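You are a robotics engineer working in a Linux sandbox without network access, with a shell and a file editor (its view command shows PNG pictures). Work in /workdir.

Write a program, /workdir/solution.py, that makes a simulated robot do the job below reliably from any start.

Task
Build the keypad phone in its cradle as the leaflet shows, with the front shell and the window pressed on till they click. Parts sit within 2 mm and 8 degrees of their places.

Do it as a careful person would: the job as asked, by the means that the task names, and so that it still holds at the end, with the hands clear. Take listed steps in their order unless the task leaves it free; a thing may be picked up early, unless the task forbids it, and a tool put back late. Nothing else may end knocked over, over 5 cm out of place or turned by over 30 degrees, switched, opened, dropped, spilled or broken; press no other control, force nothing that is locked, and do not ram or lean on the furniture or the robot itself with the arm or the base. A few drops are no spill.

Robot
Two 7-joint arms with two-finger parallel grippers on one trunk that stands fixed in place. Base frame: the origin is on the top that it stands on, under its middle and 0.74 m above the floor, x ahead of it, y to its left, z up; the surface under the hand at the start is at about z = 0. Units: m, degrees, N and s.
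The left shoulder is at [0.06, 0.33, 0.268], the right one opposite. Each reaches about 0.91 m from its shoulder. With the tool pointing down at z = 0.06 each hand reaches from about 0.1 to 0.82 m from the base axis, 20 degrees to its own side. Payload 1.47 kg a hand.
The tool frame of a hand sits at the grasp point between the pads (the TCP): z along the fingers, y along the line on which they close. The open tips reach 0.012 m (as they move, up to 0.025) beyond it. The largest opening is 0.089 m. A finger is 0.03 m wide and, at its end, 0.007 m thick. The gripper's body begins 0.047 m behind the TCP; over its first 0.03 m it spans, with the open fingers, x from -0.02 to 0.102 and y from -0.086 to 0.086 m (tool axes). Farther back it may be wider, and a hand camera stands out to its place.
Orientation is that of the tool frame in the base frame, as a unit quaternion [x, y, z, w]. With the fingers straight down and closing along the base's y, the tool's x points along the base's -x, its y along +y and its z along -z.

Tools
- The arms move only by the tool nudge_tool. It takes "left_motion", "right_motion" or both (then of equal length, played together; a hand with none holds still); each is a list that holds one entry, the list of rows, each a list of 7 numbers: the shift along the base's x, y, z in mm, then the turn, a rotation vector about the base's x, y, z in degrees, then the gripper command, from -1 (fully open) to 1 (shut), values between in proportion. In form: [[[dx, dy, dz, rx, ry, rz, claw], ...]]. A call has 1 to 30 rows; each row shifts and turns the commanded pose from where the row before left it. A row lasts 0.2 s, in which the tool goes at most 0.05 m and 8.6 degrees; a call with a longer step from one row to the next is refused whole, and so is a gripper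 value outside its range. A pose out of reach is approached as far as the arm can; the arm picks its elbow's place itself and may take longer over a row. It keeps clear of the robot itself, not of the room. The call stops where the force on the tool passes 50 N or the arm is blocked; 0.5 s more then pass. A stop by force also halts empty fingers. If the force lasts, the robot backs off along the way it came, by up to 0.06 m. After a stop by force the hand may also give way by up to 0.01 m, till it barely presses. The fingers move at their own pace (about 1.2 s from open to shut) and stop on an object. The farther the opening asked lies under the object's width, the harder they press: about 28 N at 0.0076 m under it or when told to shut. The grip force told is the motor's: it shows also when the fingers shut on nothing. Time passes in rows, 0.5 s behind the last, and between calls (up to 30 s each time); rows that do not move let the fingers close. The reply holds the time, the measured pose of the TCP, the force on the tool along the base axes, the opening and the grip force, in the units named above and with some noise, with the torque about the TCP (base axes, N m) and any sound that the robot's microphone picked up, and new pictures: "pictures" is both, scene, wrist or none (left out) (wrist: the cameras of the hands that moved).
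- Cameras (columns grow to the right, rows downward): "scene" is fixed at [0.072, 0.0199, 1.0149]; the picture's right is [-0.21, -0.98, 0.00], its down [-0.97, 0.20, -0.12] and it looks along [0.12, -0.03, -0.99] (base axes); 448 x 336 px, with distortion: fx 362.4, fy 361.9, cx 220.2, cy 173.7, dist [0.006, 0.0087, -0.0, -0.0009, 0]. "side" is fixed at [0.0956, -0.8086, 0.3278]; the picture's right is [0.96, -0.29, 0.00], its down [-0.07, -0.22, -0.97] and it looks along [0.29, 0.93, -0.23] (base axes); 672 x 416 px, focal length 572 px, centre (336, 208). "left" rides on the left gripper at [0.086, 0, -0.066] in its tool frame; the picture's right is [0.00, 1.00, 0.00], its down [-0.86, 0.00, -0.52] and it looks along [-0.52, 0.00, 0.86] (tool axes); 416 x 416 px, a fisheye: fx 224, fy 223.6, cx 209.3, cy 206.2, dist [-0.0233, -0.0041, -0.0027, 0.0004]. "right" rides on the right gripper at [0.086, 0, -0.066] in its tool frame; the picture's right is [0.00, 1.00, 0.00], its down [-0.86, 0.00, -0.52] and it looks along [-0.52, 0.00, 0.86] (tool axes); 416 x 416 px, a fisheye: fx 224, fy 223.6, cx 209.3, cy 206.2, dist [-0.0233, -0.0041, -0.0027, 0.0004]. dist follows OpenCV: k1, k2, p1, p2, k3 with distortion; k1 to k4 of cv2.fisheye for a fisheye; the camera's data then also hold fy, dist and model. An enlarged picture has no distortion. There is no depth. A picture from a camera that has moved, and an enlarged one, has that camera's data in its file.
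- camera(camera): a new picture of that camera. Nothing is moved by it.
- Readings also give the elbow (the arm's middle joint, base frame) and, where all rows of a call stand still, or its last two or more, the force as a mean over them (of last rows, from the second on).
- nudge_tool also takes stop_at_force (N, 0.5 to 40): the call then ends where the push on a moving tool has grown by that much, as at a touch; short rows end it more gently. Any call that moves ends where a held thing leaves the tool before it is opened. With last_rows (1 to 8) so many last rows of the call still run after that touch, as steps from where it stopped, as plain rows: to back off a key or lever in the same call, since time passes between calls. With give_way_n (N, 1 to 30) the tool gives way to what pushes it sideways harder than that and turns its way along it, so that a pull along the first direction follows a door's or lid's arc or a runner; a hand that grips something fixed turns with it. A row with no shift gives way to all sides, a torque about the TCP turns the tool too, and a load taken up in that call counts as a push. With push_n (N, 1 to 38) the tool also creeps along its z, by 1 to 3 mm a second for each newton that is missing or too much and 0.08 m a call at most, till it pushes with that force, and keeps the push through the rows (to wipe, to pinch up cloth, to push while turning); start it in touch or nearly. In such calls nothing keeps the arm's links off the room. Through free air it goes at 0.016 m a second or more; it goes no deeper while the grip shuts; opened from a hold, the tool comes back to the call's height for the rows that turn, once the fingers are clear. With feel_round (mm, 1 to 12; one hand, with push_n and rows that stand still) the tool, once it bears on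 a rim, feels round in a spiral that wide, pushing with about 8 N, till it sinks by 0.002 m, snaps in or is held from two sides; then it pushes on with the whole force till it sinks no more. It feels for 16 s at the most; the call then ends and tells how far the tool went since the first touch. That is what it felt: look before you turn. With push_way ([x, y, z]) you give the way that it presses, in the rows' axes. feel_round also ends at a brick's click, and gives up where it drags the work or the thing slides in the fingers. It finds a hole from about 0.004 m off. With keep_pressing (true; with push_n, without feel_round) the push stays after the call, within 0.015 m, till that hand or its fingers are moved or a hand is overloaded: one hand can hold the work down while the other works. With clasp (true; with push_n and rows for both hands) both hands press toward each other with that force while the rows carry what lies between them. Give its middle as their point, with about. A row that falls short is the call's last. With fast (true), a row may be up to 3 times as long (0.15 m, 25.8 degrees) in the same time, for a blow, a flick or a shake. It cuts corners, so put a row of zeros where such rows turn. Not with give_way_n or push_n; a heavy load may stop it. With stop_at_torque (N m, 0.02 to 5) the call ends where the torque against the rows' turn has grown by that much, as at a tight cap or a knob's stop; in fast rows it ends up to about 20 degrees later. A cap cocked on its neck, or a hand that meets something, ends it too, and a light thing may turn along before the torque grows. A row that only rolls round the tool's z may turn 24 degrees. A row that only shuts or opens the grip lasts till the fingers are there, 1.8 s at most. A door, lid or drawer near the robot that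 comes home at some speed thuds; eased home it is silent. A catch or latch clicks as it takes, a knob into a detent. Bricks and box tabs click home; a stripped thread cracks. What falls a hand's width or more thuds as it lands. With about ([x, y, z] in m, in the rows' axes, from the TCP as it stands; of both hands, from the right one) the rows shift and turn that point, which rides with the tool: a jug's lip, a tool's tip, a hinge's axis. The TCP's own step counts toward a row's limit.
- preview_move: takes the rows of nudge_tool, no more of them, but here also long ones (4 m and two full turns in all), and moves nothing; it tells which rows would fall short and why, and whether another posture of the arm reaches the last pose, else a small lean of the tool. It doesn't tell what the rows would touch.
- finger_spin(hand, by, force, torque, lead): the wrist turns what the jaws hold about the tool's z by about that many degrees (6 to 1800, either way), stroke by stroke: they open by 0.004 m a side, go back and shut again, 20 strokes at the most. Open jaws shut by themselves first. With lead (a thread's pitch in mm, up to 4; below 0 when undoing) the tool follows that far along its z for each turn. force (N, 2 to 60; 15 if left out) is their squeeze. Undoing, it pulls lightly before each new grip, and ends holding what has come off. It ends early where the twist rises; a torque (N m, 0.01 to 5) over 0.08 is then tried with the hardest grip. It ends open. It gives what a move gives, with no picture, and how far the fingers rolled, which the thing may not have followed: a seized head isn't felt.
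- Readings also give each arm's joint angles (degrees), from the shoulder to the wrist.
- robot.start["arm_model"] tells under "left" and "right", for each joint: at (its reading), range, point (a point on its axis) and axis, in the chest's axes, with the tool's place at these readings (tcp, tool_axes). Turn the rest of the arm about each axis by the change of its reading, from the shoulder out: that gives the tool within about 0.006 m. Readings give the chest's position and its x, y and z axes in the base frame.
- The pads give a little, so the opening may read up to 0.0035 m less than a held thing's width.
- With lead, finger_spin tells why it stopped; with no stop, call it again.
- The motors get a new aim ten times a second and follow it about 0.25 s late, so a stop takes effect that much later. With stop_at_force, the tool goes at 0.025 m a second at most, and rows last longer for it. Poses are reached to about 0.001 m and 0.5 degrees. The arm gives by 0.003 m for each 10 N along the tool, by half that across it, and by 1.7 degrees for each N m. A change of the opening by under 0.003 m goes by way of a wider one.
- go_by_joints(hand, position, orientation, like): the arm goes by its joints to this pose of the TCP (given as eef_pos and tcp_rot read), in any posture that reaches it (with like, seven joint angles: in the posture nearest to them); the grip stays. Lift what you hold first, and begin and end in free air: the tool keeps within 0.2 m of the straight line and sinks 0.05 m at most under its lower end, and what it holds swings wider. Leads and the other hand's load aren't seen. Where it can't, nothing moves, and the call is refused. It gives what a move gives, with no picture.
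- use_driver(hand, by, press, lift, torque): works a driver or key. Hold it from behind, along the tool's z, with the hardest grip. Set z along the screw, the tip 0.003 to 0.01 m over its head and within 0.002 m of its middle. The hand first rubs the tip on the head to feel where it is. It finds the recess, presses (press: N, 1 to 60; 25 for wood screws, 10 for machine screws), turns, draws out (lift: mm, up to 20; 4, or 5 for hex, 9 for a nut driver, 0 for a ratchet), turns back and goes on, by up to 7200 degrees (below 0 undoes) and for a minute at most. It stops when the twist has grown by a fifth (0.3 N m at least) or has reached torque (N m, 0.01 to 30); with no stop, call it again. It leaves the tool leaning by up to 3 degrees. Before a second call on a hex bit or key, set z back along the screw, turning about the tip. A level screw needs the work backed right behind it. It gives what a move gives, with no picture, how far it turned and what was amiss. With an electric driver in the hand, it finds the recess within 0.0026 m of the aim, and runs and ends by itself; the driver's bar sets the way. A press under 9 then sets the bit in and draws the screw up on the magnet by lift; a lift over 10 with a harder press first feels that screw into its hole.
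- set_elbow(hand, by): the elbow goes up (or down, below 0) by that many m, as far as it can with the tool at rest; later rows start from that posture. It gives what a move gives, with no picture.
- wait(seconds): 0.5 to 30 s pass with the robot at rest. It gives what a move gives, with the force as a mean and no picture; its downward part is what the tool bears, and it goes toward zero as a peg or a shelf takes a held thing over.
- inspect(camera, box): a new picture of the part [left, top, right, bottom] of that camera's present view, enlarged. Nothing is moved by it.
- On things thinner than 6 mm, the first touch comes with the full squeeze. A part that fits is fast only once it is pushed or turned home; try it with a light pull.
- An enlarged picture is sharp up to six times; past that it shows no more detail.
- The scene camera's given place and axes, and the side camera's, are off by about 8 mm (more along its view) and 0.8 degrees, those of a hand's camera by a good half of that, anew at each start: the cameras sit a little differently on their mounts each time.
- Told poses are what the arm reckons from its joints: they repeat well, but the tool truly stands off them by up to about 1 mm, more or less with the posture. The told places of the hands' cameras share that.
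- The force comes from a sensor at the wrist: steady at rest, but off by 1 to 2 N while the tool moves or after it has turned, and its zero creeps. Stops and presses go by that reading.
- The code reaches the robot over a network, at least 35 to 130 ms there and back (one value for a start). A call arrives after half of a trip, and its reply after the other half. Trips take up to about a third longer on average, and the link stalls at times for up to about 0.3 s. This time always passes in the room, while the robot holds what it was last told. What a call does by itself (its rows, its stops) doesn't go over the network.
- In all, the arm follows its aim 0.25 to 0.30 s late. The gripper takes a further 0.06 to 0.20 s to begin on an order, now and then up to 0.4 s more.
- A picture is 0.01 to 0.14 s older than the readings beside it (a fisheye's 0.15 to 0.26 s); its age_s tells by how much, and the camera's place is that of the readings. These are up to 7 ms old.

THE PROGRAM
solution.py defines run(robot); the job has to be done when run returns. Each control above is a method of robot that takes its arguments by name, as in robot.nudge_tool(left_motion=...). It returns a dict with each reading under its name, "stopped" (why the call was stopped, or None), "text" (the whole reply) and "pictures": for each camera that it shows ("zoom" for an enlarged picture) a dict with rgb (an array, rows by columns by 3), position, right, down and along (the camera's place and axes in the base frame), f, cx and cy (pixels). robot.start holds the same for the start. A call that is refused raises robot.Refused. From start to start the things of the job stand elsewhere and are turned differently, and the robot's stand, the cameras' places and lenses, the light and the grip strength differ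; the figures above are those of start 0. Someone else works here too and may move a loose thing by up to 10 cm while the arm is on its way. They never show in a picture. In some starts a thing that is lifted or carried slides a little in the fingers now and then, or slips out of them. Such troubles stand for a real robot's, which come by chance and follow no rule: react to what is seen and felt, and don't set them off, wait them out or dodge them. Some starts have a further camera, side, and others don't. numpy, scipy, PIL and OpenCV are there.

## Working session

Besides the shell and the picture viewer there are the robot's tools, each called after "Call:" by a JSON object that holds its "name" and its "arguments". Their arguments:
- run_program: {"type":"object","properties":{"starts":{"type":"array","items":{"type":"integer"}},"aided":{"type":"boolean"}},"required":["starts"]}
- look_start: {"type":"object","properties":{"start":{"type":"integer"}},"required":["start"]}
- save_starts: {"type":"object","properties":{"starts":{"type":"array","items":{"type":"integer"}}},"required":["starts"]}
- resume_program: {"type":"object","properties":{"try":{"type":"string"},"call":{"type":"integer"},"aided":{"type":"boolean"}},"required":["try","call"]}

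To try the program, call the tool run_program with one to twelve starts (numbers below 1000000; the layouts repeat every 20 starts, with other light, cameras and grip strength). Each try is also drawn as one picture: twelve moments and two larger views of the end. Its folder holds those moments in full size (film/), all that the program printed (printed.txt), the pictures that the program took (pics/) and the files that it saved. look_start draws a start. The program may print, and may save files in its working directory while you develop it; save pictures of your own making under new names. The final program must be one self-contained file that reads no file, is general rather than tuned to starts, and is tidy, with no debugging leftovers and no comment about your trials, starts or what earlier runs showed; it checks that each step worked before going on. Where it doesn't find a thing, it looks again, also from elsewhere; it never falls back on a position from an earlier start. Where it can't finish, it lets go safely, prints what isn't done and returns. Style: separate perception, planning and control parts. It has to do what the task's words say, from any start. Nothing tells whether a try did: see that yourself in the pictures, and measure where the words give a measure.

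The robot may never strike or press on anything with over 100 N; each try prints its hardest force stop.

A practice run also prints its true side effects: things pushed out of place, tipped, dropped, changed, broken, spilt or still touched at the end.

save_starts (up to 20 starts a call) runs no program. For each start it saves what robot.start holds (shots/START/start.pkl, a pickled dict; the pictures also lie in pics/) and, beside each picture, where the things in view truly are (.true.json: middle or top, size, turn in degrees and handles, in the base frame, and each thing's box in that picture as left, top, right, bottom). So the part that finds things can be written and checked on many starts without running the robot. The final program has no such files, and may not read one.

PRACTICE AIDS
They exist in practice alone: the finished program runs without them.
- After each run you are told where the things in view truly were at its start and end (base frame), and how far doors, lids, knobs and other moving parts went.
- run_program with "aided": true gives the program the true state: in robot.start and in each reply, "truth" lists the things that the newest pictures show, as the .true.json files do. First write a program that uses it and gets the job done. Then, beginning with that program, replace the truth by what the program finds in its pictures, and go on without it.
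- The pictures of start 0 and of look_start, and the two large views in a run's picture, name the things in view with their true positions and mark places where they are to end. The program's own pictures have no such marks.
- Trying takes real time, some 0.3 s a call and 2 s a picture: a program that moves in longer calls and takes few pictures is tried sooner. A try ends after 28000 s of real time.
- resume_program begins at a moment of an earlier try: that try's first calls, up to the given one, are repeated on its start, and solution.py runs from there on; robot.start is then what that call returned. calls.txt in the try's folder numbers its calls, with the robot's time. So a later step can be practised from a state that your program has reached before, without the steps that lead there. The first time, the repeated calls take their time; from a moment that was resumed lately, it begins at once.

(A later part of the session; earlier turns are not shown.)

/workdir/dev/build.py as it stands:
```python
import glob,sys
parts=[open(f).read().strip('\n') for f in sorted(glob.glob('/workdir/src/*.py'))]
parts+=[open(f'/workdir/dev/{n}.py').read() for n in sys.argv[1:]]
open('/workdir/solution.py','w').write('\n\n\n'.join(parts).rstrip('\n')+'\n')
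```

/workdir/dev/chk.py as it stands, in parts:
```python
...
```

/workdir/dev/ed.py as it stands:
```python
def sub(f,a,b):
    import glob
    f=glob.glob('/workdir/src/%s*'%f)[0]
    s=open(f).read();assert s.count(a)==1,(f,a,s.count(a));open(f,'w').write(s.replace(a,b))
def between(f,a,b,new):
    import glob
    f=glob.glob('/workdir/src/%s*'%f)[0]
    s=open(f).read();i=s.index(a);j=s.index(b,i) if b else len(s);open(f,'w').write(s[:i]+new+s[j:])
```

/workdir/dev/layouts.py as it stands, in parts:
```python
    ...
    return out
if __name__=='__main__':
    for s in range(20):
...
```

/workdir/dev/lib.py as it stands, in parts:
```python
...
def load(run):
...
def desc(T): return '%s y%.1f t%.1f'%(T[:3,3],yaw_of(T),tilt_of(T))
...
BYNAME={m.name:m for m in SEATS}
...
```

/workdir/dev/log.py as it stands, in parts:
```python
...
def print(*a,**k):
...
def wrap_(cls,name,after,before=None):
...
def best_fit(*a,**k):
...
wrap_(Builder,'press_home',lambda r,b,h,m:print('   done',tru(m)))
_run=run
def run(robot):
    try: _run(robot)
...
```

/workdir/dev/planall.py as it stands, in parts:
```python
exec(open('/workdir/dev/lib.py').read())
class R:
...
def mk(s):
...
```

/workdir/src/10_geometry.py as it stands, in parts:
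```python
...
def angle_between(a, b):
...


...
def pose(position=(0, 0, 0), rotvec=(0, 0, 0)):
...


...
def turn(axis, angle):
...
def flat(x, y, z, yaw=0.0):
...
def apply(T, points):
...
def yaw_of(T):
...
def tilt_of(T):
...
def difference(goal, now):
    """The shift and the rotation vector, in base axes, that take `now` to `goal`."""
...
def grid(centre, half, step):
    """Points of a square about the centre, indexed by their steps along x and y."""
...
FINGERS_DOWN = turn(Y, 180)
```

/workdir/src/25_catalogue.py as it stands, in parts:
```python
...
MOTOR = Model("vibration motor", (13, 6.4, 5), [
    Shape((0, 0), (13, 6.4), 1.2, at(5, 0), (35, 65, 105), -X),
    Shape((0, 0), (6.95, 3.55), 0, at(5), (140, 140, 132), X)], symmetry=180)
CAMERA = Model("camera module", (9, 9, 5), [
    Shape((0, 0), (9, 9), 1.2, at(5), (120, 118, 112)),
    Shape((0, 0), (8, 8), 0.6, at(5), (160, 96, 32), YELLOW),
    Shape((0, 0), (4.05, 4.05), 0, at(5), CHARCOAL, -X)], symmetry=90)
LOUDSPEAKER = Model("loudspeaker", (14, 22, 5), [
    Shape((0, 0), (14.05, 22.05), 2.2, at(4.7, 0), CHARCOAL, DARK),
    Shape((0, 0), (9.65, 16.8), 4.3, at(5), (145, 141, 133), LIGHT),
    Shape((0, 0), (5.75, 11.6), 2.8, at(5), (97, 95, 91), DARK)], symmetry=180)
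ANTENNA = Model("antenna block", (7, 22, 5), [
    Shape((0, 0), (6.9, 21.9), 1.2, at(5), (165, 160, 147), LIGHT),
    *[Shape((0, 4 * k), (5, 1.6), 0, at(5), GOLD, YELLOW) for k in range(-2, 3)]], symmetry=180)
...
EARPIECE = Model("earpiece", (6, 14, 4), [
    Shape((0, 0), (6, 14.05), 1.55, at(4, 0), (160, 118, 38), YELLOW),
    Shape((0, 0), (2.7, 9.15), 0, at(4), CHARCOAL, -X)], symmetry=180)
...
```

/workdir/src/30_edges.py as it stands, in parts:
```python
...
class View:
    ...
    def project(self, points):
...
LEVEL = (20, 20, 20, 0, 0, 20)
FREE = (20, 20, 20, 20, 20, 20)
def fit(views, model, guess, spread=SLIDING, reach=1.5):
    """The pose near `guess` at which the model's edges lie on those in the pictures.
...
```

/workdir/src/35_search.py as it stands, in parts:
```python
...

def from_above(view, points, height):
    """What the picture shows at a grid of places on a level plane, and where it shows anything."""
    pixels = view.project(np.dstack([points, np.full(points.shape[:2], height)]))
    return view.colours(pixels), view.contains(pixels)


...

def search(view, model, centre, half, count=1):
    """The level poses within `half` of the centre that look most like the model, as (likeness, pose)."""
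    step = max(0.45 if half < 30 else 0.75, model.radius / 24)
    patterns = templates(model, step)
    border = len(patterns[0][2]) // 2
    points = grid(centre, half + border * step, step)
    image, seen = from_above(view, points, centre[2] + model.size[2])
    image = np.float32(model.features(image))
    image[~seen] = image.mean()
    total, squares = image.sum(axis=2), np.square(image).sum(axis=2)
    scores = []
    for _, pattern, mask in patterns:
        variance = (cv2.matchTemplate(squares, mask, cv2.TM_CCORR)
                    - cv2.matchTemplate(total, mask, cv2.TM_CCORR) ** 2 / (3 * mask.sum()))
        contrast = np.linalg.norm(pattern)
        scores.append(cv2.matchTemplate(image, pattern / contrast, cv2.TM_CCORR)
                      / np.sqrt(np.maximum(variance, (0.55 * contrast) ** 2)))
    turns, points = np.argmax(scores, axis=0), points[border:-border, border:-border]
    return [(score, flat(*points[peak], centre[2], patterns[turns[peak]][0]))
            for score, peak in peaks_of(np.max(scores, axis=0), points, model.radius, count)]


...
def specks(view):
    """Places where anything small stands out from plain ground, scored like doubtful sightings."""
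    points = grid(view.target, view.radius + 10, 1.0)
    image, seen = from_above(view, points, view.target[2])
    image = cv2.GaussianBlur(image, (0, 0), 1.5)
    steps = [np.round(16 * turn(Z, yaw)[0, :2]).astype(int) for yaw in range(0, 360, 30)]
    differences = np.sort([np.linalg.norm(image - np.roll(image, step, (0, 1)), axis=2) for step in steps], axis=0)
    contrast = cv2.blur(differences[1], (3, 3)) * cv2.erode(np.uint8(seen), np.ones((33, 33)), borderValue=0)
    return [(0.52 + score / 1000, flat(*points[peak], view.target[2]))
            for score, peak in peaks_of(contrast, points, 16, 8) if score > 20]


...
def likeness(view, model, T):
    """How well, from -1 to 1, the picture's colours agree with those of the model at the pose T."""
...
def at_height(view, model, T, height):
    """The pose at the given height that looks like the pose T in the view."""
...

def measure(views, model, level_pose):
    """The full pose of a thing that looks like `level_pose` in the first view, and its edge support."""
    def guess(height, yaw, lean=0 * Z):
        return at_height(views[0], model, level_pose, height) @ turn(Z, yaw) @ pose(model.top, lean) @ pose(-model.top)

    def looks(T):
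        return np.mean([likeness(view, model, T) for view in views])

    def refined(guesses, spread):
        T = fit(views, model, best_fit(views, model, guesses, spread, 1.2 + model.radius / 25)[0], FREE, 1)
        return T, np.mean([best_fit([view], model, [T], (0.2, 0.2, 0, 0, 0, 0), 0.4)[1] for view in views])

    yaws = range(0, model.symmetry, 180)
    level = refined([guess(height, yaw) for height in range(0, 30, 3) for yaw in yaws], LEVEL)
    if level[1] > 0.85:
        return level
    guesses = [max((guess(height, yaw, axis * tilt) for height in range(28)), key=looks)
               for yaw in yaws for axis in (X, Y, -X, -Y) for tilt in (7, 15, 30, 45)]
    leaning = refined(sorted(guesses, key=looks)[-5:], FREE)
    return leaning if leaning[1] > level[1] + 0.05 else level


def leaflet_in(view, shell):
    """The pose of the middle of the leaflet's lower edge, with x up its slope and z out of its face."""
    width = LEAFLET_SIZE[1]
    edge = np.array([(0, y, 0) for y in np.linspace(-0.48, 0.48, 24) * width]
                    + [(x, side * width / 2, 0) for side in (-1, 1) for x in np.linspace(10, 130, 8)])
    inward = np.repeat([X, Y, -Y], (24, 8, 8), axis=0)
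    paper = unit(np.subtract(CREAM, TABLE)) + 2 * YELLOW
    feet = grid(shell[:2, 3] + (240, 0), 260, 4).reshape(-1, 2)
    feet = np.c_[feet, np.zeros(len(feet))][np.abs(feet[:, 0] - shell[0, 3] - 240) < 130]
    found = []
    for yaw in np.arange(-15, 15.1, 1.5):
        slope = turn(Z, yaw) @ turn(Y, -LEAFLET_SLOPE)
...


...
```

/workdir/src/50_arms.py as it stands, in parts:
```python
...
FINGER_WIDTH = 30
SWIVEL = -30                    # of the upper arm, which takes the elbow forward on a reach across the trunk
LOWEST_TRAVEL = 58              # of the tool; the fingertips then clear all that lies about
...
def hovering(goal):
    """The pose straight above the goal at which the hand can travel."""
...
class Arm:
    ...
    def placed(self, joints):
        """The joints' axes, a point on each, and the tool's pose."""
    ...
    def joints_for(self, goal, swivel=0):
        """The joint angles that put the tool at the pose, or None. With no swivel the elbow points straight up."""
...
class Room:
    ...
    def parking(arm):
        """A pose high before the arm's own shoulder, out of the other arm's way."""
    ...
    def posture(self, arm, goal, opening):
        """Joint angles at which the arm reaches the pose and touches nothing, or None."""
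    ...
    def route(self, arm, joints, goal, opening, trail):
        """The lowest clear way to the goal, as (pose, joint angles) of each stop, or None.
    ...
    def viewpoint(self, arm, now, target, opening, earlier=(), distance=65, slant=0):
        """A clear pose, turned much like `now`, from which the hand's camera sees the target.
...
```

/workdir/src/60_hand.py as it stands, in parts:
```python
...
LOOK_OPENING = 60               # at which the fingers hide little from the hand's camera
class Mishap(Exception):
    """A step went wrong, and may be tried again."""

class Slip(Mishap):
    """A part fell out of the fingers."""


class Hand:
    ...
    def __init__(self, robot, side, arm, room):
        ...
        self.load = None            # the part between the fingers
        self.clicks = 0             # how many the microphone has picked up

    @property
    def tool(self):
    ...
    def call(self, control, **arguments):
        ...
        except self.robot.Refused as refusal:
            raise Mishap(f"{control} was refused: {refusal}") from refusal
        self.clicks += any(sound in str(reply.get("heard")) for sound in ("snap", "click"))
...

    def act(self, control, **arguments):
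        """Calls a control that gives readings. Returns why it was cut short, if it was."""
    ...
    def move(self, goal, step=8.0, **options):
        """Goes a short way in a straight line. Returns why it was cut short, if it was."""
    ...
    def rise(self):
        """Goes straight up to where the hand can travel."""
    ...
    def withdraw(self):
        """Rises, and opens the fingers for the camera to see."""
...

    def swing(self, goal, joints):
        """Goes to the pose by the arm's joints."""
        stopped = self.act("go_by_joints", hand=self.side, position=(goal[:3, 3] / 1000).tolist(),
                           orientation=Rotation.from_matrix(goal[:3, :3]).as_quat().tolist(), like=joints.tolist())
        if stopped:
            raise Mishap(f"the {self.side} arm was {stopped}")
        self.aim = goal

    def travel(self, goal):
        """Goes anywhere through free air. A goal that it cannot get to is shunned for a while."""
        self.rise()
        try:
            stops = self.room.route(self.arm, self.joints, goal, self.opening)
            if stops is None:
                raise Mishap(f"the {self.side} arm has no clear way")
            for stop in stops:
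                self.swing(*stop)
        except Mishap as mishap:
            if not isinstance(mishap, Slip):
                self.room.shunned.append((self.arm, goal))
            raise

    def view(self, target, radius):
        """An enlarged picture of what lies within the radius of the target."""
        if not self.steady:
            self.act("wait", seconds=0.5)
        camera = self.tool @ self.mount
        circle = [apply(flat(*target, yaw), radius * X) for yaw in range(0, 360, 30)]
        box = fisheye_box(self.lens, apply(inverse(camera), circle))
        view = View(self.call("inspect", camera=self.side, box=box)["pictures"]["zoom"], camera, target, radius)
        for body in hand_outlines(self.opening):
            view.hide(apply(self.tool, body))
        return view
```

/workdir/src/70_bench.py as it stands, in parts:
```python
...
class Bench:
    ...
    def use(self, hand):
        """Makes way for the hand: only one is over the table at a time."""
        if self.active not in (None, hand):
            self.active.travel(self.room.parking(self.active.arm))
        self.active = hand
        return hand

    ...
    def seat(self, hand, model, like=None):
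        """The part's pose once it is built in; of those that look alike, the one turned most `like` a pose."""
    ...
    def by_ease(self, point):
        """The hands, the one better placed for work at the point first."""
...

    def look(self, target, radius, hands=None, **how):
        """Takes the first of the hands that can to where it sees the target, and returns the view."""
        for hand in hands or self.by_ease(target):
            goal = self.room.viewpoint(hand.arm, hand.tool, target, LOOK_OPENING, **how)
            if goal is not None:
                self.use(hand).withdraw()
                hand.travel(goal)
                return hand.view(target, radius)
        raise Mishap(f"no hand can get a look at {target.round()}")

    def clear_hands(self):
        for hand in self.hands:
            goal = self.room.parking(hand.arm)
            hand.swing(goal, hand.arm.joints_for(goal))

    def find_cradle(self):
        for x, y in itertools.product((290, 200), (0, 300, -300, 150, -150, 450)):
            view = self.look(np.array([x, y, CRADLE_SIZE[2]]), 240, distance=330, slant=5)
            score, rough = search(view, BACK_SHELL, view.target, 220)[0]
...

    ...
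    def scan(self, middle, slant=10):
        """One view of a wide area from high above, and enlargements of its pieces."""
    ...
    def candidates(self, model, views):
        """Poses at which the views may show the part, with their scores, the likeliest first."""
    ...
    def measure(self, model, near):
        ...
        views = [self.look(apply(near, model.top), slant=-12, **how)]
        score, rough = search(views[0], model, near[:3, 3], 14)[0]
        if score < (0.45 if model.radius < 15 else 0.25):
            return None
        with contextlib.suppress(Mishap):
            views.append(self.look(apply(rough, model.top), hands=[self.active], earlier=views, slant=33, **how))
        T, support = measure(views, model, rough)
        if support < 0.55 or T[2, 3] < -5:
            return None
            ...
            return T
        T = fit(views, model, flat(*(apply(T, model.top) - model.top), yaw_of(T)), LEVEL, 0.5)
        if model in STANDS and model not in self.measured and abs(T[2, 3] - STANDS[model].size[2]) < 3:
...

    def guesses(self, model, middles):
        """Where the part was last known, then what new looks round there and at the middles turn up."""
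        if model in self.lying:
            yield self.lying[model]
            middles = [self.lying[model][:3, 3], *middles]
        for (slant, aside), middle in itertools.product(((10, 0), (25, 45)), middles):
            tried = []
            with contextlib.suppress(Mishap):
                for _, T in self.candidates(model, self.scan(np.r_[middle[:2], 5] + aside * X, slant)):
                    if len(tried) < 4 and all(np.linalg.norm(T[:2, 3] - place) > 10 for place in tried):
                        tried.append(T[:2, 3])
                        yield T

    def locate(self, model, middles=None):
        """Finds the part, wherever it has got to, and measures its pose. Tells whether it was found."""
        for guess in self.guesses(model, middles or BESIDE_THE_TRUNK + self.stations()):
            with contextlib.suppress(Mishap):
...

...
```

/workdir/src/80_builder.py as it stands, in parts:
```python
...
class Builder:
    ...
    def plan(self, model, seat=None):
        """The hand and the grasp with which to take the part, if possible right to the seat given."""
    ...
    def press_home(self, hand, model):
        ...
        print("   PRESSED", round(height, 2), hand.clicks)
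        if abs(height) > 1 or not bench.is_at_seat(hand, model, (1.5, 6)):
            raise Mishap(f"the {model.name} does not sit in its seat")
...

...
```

```bash
cd /workdir && cat > /tmp/e.py <<'E'
exec(open('/workdir/dev/ed.py').read())
sub('50','SWIVEL = -30 ','SWIVEL = 30  ')
sub('60','''class Slip(Mishap):''','''class Refusal(Mishap):
    """The robot declined a call."""


class Slip(Mishap):''')
sub('60','raise Mishap(f"{control} was refused','raise Refusal(f"{control} was refused')
sub('60','''        self.clicks = 0             # how many the microphone has picked up
''','''        self.clicks = 0             # how many the microphone has picked up
        self.trail = []             # the latest stops, as (pose, joint angles)
''')
between('60','''    def swing(self''','''    def view(self''','''    def swing(self, goal, joints):
        """Goes to the pose by the arm's joints. Tells whether the robot agreed to that."""
        try:
            stopped = self.act("go_by_joints", hand=self.side, position=(goal[:3, 3] / 1000).tolist(),
                               orientation=Rotation.from_matrix(goal[:3, :3]).as_quat().tolist(), like=joints.tolist())
        except Refusal:
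            return False
        if stopped:
            raise Mishap(f"the {self.side} arm was {stopped}")
        self.aim = goal
        return True

    def creep(self, goal, joints):
        """Goes the way of a swing in short stretches, slowly where it leads close by the robot itself."""
        stretches = 1 + int(np.linalg.norm(difference(goal, self.tool) / (50, 50, 50, 25, 25, 25)))
        way = [(self.arm.placed(between)[2], between) for between in np.linspace(self.joints, joints, stretches + 1)]
        for T, between in [*way[1:-1], (goal, joints)]:
            if not self.swing(T, between):
                self.move(T, stop_at_force=8)
                if np.linalg.norm(difference(T, self.tool)) > 6:
                    self.aim = self.tool
                    raise Mishap(f"the {self.side} arm cannot get past the robot itself")

    def travel(self, goal):
        """Goes anywhere through free air. A goal that it cannot get to is shunned for a while."""
        self.rise()
        stop = goal
        try:
            stops = self.room.route(self.arm, self.joints, goal, self.opening, self.trail)
            if stops is None:
                raise Mishap(f"the {self.side} arm has no clear way")
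            for stop, joints in stops:
                if not self.swing(stop, joints):
                    self.creep(stop, joints)
                self.trail = [*self.trail[-4:], (stop, joints)]
        except Mishap as mishap:
            if not isinstance(mishap, Slip):
                self.room.shunned.append((self.arm, stop))
            raise

''')
between('70','''    def look(self''','''    def find_cradle(self''','''    def look(self, target, radius, hands=None, **how):
        """Takes the first of the hands that can to where it sees the target, and returns the view."""
        for hand in np.repeat(hands or self.by_ease(target), 3):
            goal = self.room.viewpoint(hand.arm, hand.tool, target, LOOK_OPENING, **how)
            with contextlib.suppress(Mishap):
                if goal is not None:
                    self.use(hand).travel(goal)
                    hand.withdraw()
                    return hand.view(target, radius)
        raise Mishap(f"no hand can get a look at {target.round()}")

    def clear_hands(self):
        for hand in self.hands:
            goal = self.room.parking(hand.arm)
            if not hand.swing(goal, hand.arm.joints_for(goal)):
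                hand.creep(goal, hand.arm.joints_for(goal))

''')
sub('70','''        if self.active not in (None, hand):
''','''        if self.active not in (None, hand):
            self.room.pardon(self.active.arm)
''') if 0 else None
sub('35','''def from_above(view, points, height):
    """What the picture shows at a grid of places on a level plane, and where it shows anything."""
    pixels = view.project(np.dstack([points, np.full(points.shape[:2], height)]))''','''def on_plane(view, plane, points):
    """What the picture shows at a grid of places on a plane, and where it shows anything."""
    pixels = view.project(apply(plane, np.dstack([points, np.zeros(points.shape[:2])])))''')
sub('35','''def search(view, model, centre, half, count=1):
    """The level poses within `half` of the centre that look most like the model, as (likeness, pose)."""''','''def search(view, model, centre, half, count=1, lean=0 * Z):
    """The poses within `half` of the centre that look most like the model, as (likeness, pose).

    They are level, or all lean by the rotation vector given.
    """''')
sub('35','''    points = grid(centre, half + border * step, step)
    image, seen = from_above(view, points, centre[2] + model.size[2])
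''','''    plane, points = pose(centre + model.top, lean), grid((0, 0), half + border * step, step)
    image, seen = on_plane(view, plane, points)
''')
sub('35','''    return [(score, flat(*points[peak], centre[2], patterns[turns[peak]][0]))''','''    return [(score, plane @ flat(*points[peak], -model.size[2], patterns[turns[peak]][0]))''')
sub('35','from_above(view, points, view.target[2])','on_plane(view, pose(Z * view.target[2]), points)')
between('35','''def measure(views''','''def leaflet_in''','''def glimpses(view, model, near):
    """How a thing near a place may lie, to judge by one close view, as (likeness, pose), the likeliest first."""
    found = search(view, model, near, 14)
    if found[0][0] < 0.8 and model.radius < 15:
        for tilt, yaw in itertools.product((25, 45), range(0, 360, 30)):
            lean = tilt * turn(Z, yaw)[0, :3]
            if angle_between(pose(rotvec=lean)[:3, 2], view.camera[:3, 3] - near) < 65:
                found += [(score - tilt / 900, T) for score, T in search(view, model, near, 18, lean=lean)]
    return sorted(found, key=lambda glimpse: -glimpse[0])[:8]


def measure(views, model, roughs):
    """The pose of a thing that looks like one of the rough poses in the first view, and its edge support."""
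    def guess(rough, height, yaw, lean=0 * Z):
        return at_height(views[0], model, rough, height) @ turn(Z, yaw) @ pose(model.top, lean) @ pose(-model.top)

    def looks(T):
        return np.mean([likeness(view, model, T) for view in views])

    def refined(guesses, spread):
        T = fit(views, model, best_fit(views, model, guesses, spread, 1.2 + model.radius / 25)[0], FREE, 1)
        return T, np.mean([best_fit([view], model, [T], (0.2, 0.2, 0, 0, 0, 0), 0.4)[1] for view in views])

    yaws, upright = range(0, model.symmetry, 180), levelled(model, roughs[0])
    level = refined([guess(upright, height, yaw) for height in range(0, 30, 3) for yaw in yaws], LEVEL)
    if level[1] > 0.85:
        return level
    kinds = [(upright, yaw, axis * tilt) for yaw in yaws for axis in (X, Y, -X, -Y) for tilt in (7, 15, 30, 45)]
    kinds += [(rough, 0) for rough in roughs]
    guesses = [max((guess(rough, height, *turns) for height in range(28)), key=looks) for rough, *turns in kinds]
    leaning = refined(sorted(guesses, key=looks)[-6:], FREE)
    return leaning if leaning[1] > level[1] + 0.05 else level


''')
sub('35','''def glimpses(''','''def levelled(model, T):
    """The level pose with the middle of the thing's top where it is at T."""
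    return flat(*(apply(T, model.top) - model.top), yaw_of(T))


def glimpses(''')
sub('70','''        score, rough = search(views[0], model, near[:3, 3], 14)[0]
        if score < (0.45''','''        scores, roughs = zip(*glimpses(views[0], model, near[:3, 3]))
        if scores[0] < (0.45''')
sub('70','self.look(apply(rough, model.top), hands','self.look(apply(roughs[0], model.top), hands')
sub('70','measure(views, model, rough)','measure(views, model, roughs)')
sub('70','flat(*(apply(T, model.top) - model.top), yaw_of(T)), LEVEL','levelled(model, T), LEVEL')
E
python3 /tmp/e.py; cat > dev/remeasure.py <<'E'
exec(open('/workdir/dev/lib.py').read())
def cases(run):
    prev=None
    for l in open('/workdir/runs/%s/trace.txt'%run.replace('_','_start')):
        g=re.match(r'## +v(\d+) measured ([a-z ]+) (left|right) ([\d.]+) (.*)',l)
        if g: yield int(g[1]),BYNAME[g[2]],float(g[4]),g[5]
if __name__=='__main__':
  run=sys.argv[1];V=load(run);ids=list(map(int,sys.argv[2:]))
  for i,m,sup,rest in cases(run):
    if ids and i not in ids: continue
    vs=V[i-1:i+1] if sup>0 and V[i-1].radius==V[i].radius and np.linalg.norm(V[i-1].target-V[i].target)<25 else V[i:i+1]
    t=time.time();sc,ro=zip(*glimpses(vs[0],m,vs[0].target-m.top));t1=time.time()-t
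    T,s=measure(vs,m,ro)
    print(i,m.name[:6],len(vs),'score %.2f t%d'%(sc[0],tilt_of(ro[0])),'sup %.2f'%s,desc(T),'| was %.2f'%sup,rest[-75:],'%.1f %.1f'%(t1,time.time()-t))
E
python3 dev/remeasure.py 018_37 58 70 72 73 74 85 86 113 130 132 162 209 214 226 263 266
```

```text
58 loudsp 2 score 0.92 t45 sup 0.95 [423.55 463.36   5.95] y0.9 t46.7 | was 0.19 NONE near [426. 473.   5.] TRUE 426,463,7 y-180 t46 0.8 1.4
70 loudsp 2 score 0.90 t45 sup 0.56 [423.26 463.06   5.98] y0.7 t46.7 | was 0.19 NONE near [427. 474.   5.] TRUE 426,463,7 y-180 t46 0.8 1.4
72 loudsp 2 score 0.53 t25 sup 0.20 [273.2  392.16  11.28] y-0.0 t2.0 | was 0.24 NONE near [272. 403.   5.] TRUE 426,463,7 y-180 t46 0.9 1.5
73 loudsp 1 score 0.38 t45 sup 0.37 [344.04 293.61   3.52] y127.5 t51.1 | was 0.00 NONE near [346. 303.   5.] TRUE 426,463,7 y-180 t46 0.9 1.2
74 loudsp 1 score 0.45 t25 sup 0.32 [357.87 602.05  -8.69] y47.7 t3.3 | was 0.00 NONE near [338. 605.   5.] TRUE 426,463,7 y-180 t46 0.9 1.2
85 loudsp 1 score 0.40 t45 sup 0.48 [308.55  86.82  23.3 ] y112.3 t35.6 | was 0.00 NONE near [311.  80.   5.] TRUE 426,463,7 y-180 t46 0.8 1.2
86 loudsp 1 score 0.40 t0 sup 0.28 [291.76  60.11  69.43] y113.6 t64.5 | was 0.00 NONE near [297.  68.   5.] TRUE 426,463,7 y-180 t46 0.8 1.1
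113 loudsp 2 score 0.87 t45 sup 0.88 [423.9  462.45   6.17] y0.5 t46.1 | was 0.18 NONE near [426. 472.   5.] TRUE 426,463,7 y-180 t46 0.9 1.5
130 loudsp 2 score 0.87 t45 sup 0.94 [423.79 462.56   5.41] y-179.8 t46.5 | was 0.20 NONE near [428. 453.   5.] TRUE 426,463,7 y-180 t46 0.9 1.5
132 loudsp 2 score 0.86 t45 sup 0.88 [423.66 462.45   5.18] y-0.4 t46.2 | was 0.21 NONE near [427. 474.   5.] TRUE 426,463,7 y-180 t46 0.9 1.5
162 loudsp 2 score 0.90 t45 sup 0.94 [423.3  463.15   5.63] y0.8 t46.6 | was 0.19 NONE near [427. 475.   5.] TRUE 426,463,7 y-180 t46 0.9 1.4
209 loudsp 2 score 0.89 t45 sup 0.95 [423.45 462.85   5.53] y0.8 t46.6 | was 0.14 NONE near [425. 473.   5.] TRUE 426,463,7 y-180 t46 0.8 1.4
214 loudsp 2 score 0.90 t45 sup 0.97 [423.5  463.12   5.98] y0.5 t46.5 | was 0.21 NONE near [425. 452.   5.] TRUE 426,463,7 y-180 t46 0.8 1.4
226 loudsp 2 score 0.90 t45 sup 0.96 [423.45 463.09   5.42] y0.9 t46.5 | was 0.15 NONE near [424. 465.   5.] TRUE 426,463,7 y-180 t46 0.8 1.4
263 loudsp 2 score 0.81 t0 sup 0.92 [427.99 463.05   4.07] y-0.6 t25.3 | was 0.92 [428.  463.1   4.1] y-0.6 t25.3 TRUE 429,463,5 y179 t25 0.0 0.6
266 loudsp 2 score 0.94 t0 sup 0.82 [210.65 440.22  -0.42] y-1.0 t1.0 | was 0.82 [210.7 440.2   0. ] y-1.0 t0.0 TRUE 211,440,3 y179 t0 0.0 0.6
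```

```bash
cd /workdir && cat > /tmp/a.py <<'E'
import sys;runs=sys.argv[1:];sys.argv=['x']
src=open('/workdir/dev/remeasure.py').read().split("if __name__")[0];exec(src)
import collections
good=collections.defaultdict(list);bad=collections.defaultdict(list)
for run in runs:
  V=load(run);n=0
  for i,m,sup,rest in cases(run):
    if m.radius>15: continue
    if 'NONE' in rest:
        n+=1
        if n>25 or run=='018_37': continue
    j=i-1 if sup>0 and V[i-1].radius==V[i].radius and np.linalg.norm(V[i-1].target-V[i].target)<25 else i
    sc=glimpses(V[j],m,V[j].target-m.top)[0][0]
    (bad if 'NONE' in rest else good)[m.name].append((round(float(sc),2),run,j))
for k in good: print('good',k,sorted(good[k])[:3],len(good[k]))
for k in bad: print('bad',k,sorted(bad[k])[-4:],len(bad[k]))
E
python3 /tmp/a.py 015_21 015_23 015_24 015_25 015_26 015_27 015_28 018_36 > /tmp/p1.txt 2>&1 & python3 /tmp/a.py 015_29 015_30 015_31 015_32 015_38 018_28 018_37 018_38 014_22; wait; cat /tmp/p1.txt
```

```text
good camera module [(0.82, '015_38', 45), (0.83, '014_22', 44), (0.83, '018_38', 53)] 9
good vibration motor [(0.87, '015_30', 53), (0.89, '015_32', 53), (0.89, '015_38', 53)] 9
good loudspeaker [(0.81, '018_37', 262), (0.88, '015_30', 61), (0.89, '015_30', 69)] 10
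good antenna block [(0.69, '015_30', 74), (0.7, '014_22', 68), (0.73, '015_32', 69)] 13
good earpiece [(0.81, '015_32', 119), (0.83, '015_32', 116), (0.84, '015_29', 93)] 12
bad earpiece [(0.32, '015_31', 122), (0.38, '015_31', 119), (0.38, '015_32', 105), (0.42, '015_31', 120)] 5
bad vibration motor [(0.33, '015_38', 129), (0.42, '015_38', 85), (0.43, '015_38', 113), (0.44, '015_38', 84)] 25
bad antenna block [(0.68, '018_38', 98), (0.69, '018_38', 84), (0.69, '018_38', 110), (0.69, '018_38', 159)] 25
good camera module [(0.81, '015_24', 45), (0.83, '015_21', 45), (0.85, '015_23', 49)] 10
good vibration motor [(0.89, '018_36', 224), (0.9, '018_36', 309), (0.91, '015_26', 53)] 13
good loudspeaker [(0.91, '015_23', 65), (0.91, '015_24', 75), (0.92, '015_21', 76)] 8
good antenna block [(0.52, '015_26', 69), (0.73, '015_23', 73), (0.77, '015_28', 68)] 5
good earpiece [(0.81, '015_21', 114), (0.83, '015_26', 93), (0.83, '015_26', 96)] 7
bad loudspeaker [(0.57, '015_24', 107), (0.57, '015_24', 111), (0.57, '015_24', 159), (0.61, '015_24', 176)] 25
bad vibration motor [(0.59, '015_27', 94), (0.62, '018_36', 57), (0.64, '018_36', 58), (0.65, '018_36', 126)] 50
```

```bash
cd /workdir && cat > /tmp/e.py <<'E'
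exec(open('/workdir/dev/ed.py').read())
sub('70','if support < 0.55 or T[2, 3] < -5:','if support < (0.55 if len(views) > 1 else 0.7) or T[2, 3] < -5:')
between('70','''    def guesses(self''','''    def locate(self''','''    def guesses(self, model, middles):
        """Where the part was last known, then what new looks round there and at the middles turn up."""
        if model in self.lying:
            yield self.lying[model]
            middles = [self.lying[model][:3, 3], *middles]
        for slant, aside in ((10, 0), (25, 45)):
            tried = []
            for middle in middles:
                enough = len(tried) + 3
                with contextlib.suppress(Mishap):
                    for _, T in self.candidates(model, self.scan(np.r_[middle[:2], 5] + aside * X, slant)):
                        if len(tried) < enough and all(np.linalg.norm(T[:2, 3] - place) > 10 for place in tried):
                            tried.append(T[:2, 3])
                            yield T

''')
sub('80','if abs(height) > 1 or not','if not -2.5 < height < 1 or not')
E
python3 /tmp/e.py; cat >> dev/log.py <<'E'
E
python3 - <<'E'
s=open('/workdir/dev/log.py').read()
s=s.replace("_run=run\n","wrap_(Hand,'creep',lambda r,h,g,j:print('   crept',(h.joints-j).round()),lambda h,g,j:print('   creep',h.side,desc(h.tool),desc(g)))\n_run=run\n")
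open('/workdir/dev/log.py','w').write(s)
E
python3 dev/planall.py 16 15 11 7 | cut -c1-200; python3 dev/build.py log && python3 dev/chk.py; cat > /tmp/a.py <<'E'
import sys;sys.argv=['x']
exec(open('/workdir/dev/planall.py').read())
for s,m in ((16,MOTOR),(15,CAMERA),(11,ANTENNA),(7,ANTENNA),(13,ANTENNA),(4,ANTENNA),(11,EARPIECE),(12,LOUDSPEAKER)):
    b=mk(s);B=b.bench;h,g=b.plan(m,B.seat(B.active,m));goal=hovering(B.lying[m]@g.tool)
    q=h.arm.joints_for(B.room.parking(h.arm));t=time.time();r=B.room.route(h.arm,q,goal,g.opening,[])
    print(s,h.side,None if r is None else [x[0][:3,3].round() for x in r],'%.1f'%(time.time()-t))
    q=B.room.posture(h.arm,goal,g.opening);t=time.time();r=B.room.route(h.arm,q,flat(290,0,63,90)@FINGERS_DOWN,g.opening,[])
    print('   back',None if r is None else [x[0][:3,3].round() for x in r],'%.1f'%(time.time()-t))
E
python3 /tmp/a.py
```

```text
16 19 vib l>r w13 b4.0 d0.0 o12 p22 ASIDE | cam l>l w9 b4.0 d3.4 o9 p8 | lou l>l w22 b4.2 d1.8 o-2 p0 | ant r>r w7 b4.2 d2.3 o-0 p0 | bat l>l w34 b4.2 d2.3 o-0 p0 | mai l>l w42 b3.8 d0.0 o0 p0 | ear l
15 20 vib l>l w6 b4.2 d1.8 o-12 p0 | cam l>r w9 b4.0 d0.0 o12 p22 ASIDE | lou l>l w22 b4.2 d1.8 o4 p0 | ant r>r w7 b4.2 d2.3 o-0 p0 | bat r>r w34 b4.2 d2.3 o0 p0 | mai l>l w42 b3.8 d0.0 o0 p0 | ear r>
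11 17 vib l>l w6 b4.2 d1.8 o-12 p0 | cam l>l w9 b4.0 d3.4 o9 p8 | lou r>r w22 b4.2 d1.8 o-2 p0 | ant l>l w7 b3.3 d0.0 o-11 p45 ASIDE | bat l>l w34 b4.2 d2.3 o0 p0 | mai l>l w42 b3.8 d0.0 o-0 p0 | ear 
7 19 vib l>r w6 b4.2 d2.3 o-12 p15 | cam l>l w9 b4.0 d3.4 o9 p8 | lou l>l w22 b4.2 d1.8 o10 p0 | ant l>l w22 b4.0 d0.0 o12 p22 ASIDE | bat l>l w34 b4.2 d2.3 o0 p0 | mai l>l w42 b3.8 d0.0 o0 p0 | ear l
unused globals ['GOLD', 'GREEN', 'PINS']
1829 lines; long: 17
16 right [array([ 24., 233.,  63.])] 0.0
   back [array([ 24., 227.,  77.]), array([290.,   0.,  63.])] 0.1
15 right [array([ 73., 233.,  63.])] 0.0
   back [array([290.,   0.,  63.])] 0.0
11 left [array([103.,  29.,  63.])] 0.0
   back [array([290.,   0.,  63.])] 0.0
7 left [array([106.,  18.,  63.])] 0.0
   back [array([290.,   0.,  63.])] 0.0
13 right [array([187., 341.,  63.])] 0.0
   back [array([290.,   0.,  63.])] 0.0
4 right [array([ 61., 129.,  63.])] 0.0
   back [array([290.,   0.,  63.])] 0.0Traceback (most recent call last):
  File "/tmp/a.py", line 4, in <module>
    b=mk(s);B=b.bench;h,g=b.plan(m,B.seat(B.active,m));goal=hovering(B.lying[m]@g.tool)
                                   ~~~~~~^^^^^^^^^^^^
  File "/workdir/src/70_bench.py", line 36, in seat
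    seat = hand.phone @ self.built[base] @ pose(place)
                        ~~~~~~~~~~^^^^^^
KeyError: <__main__.Model object at 0x7fc9ed4488d0>
```

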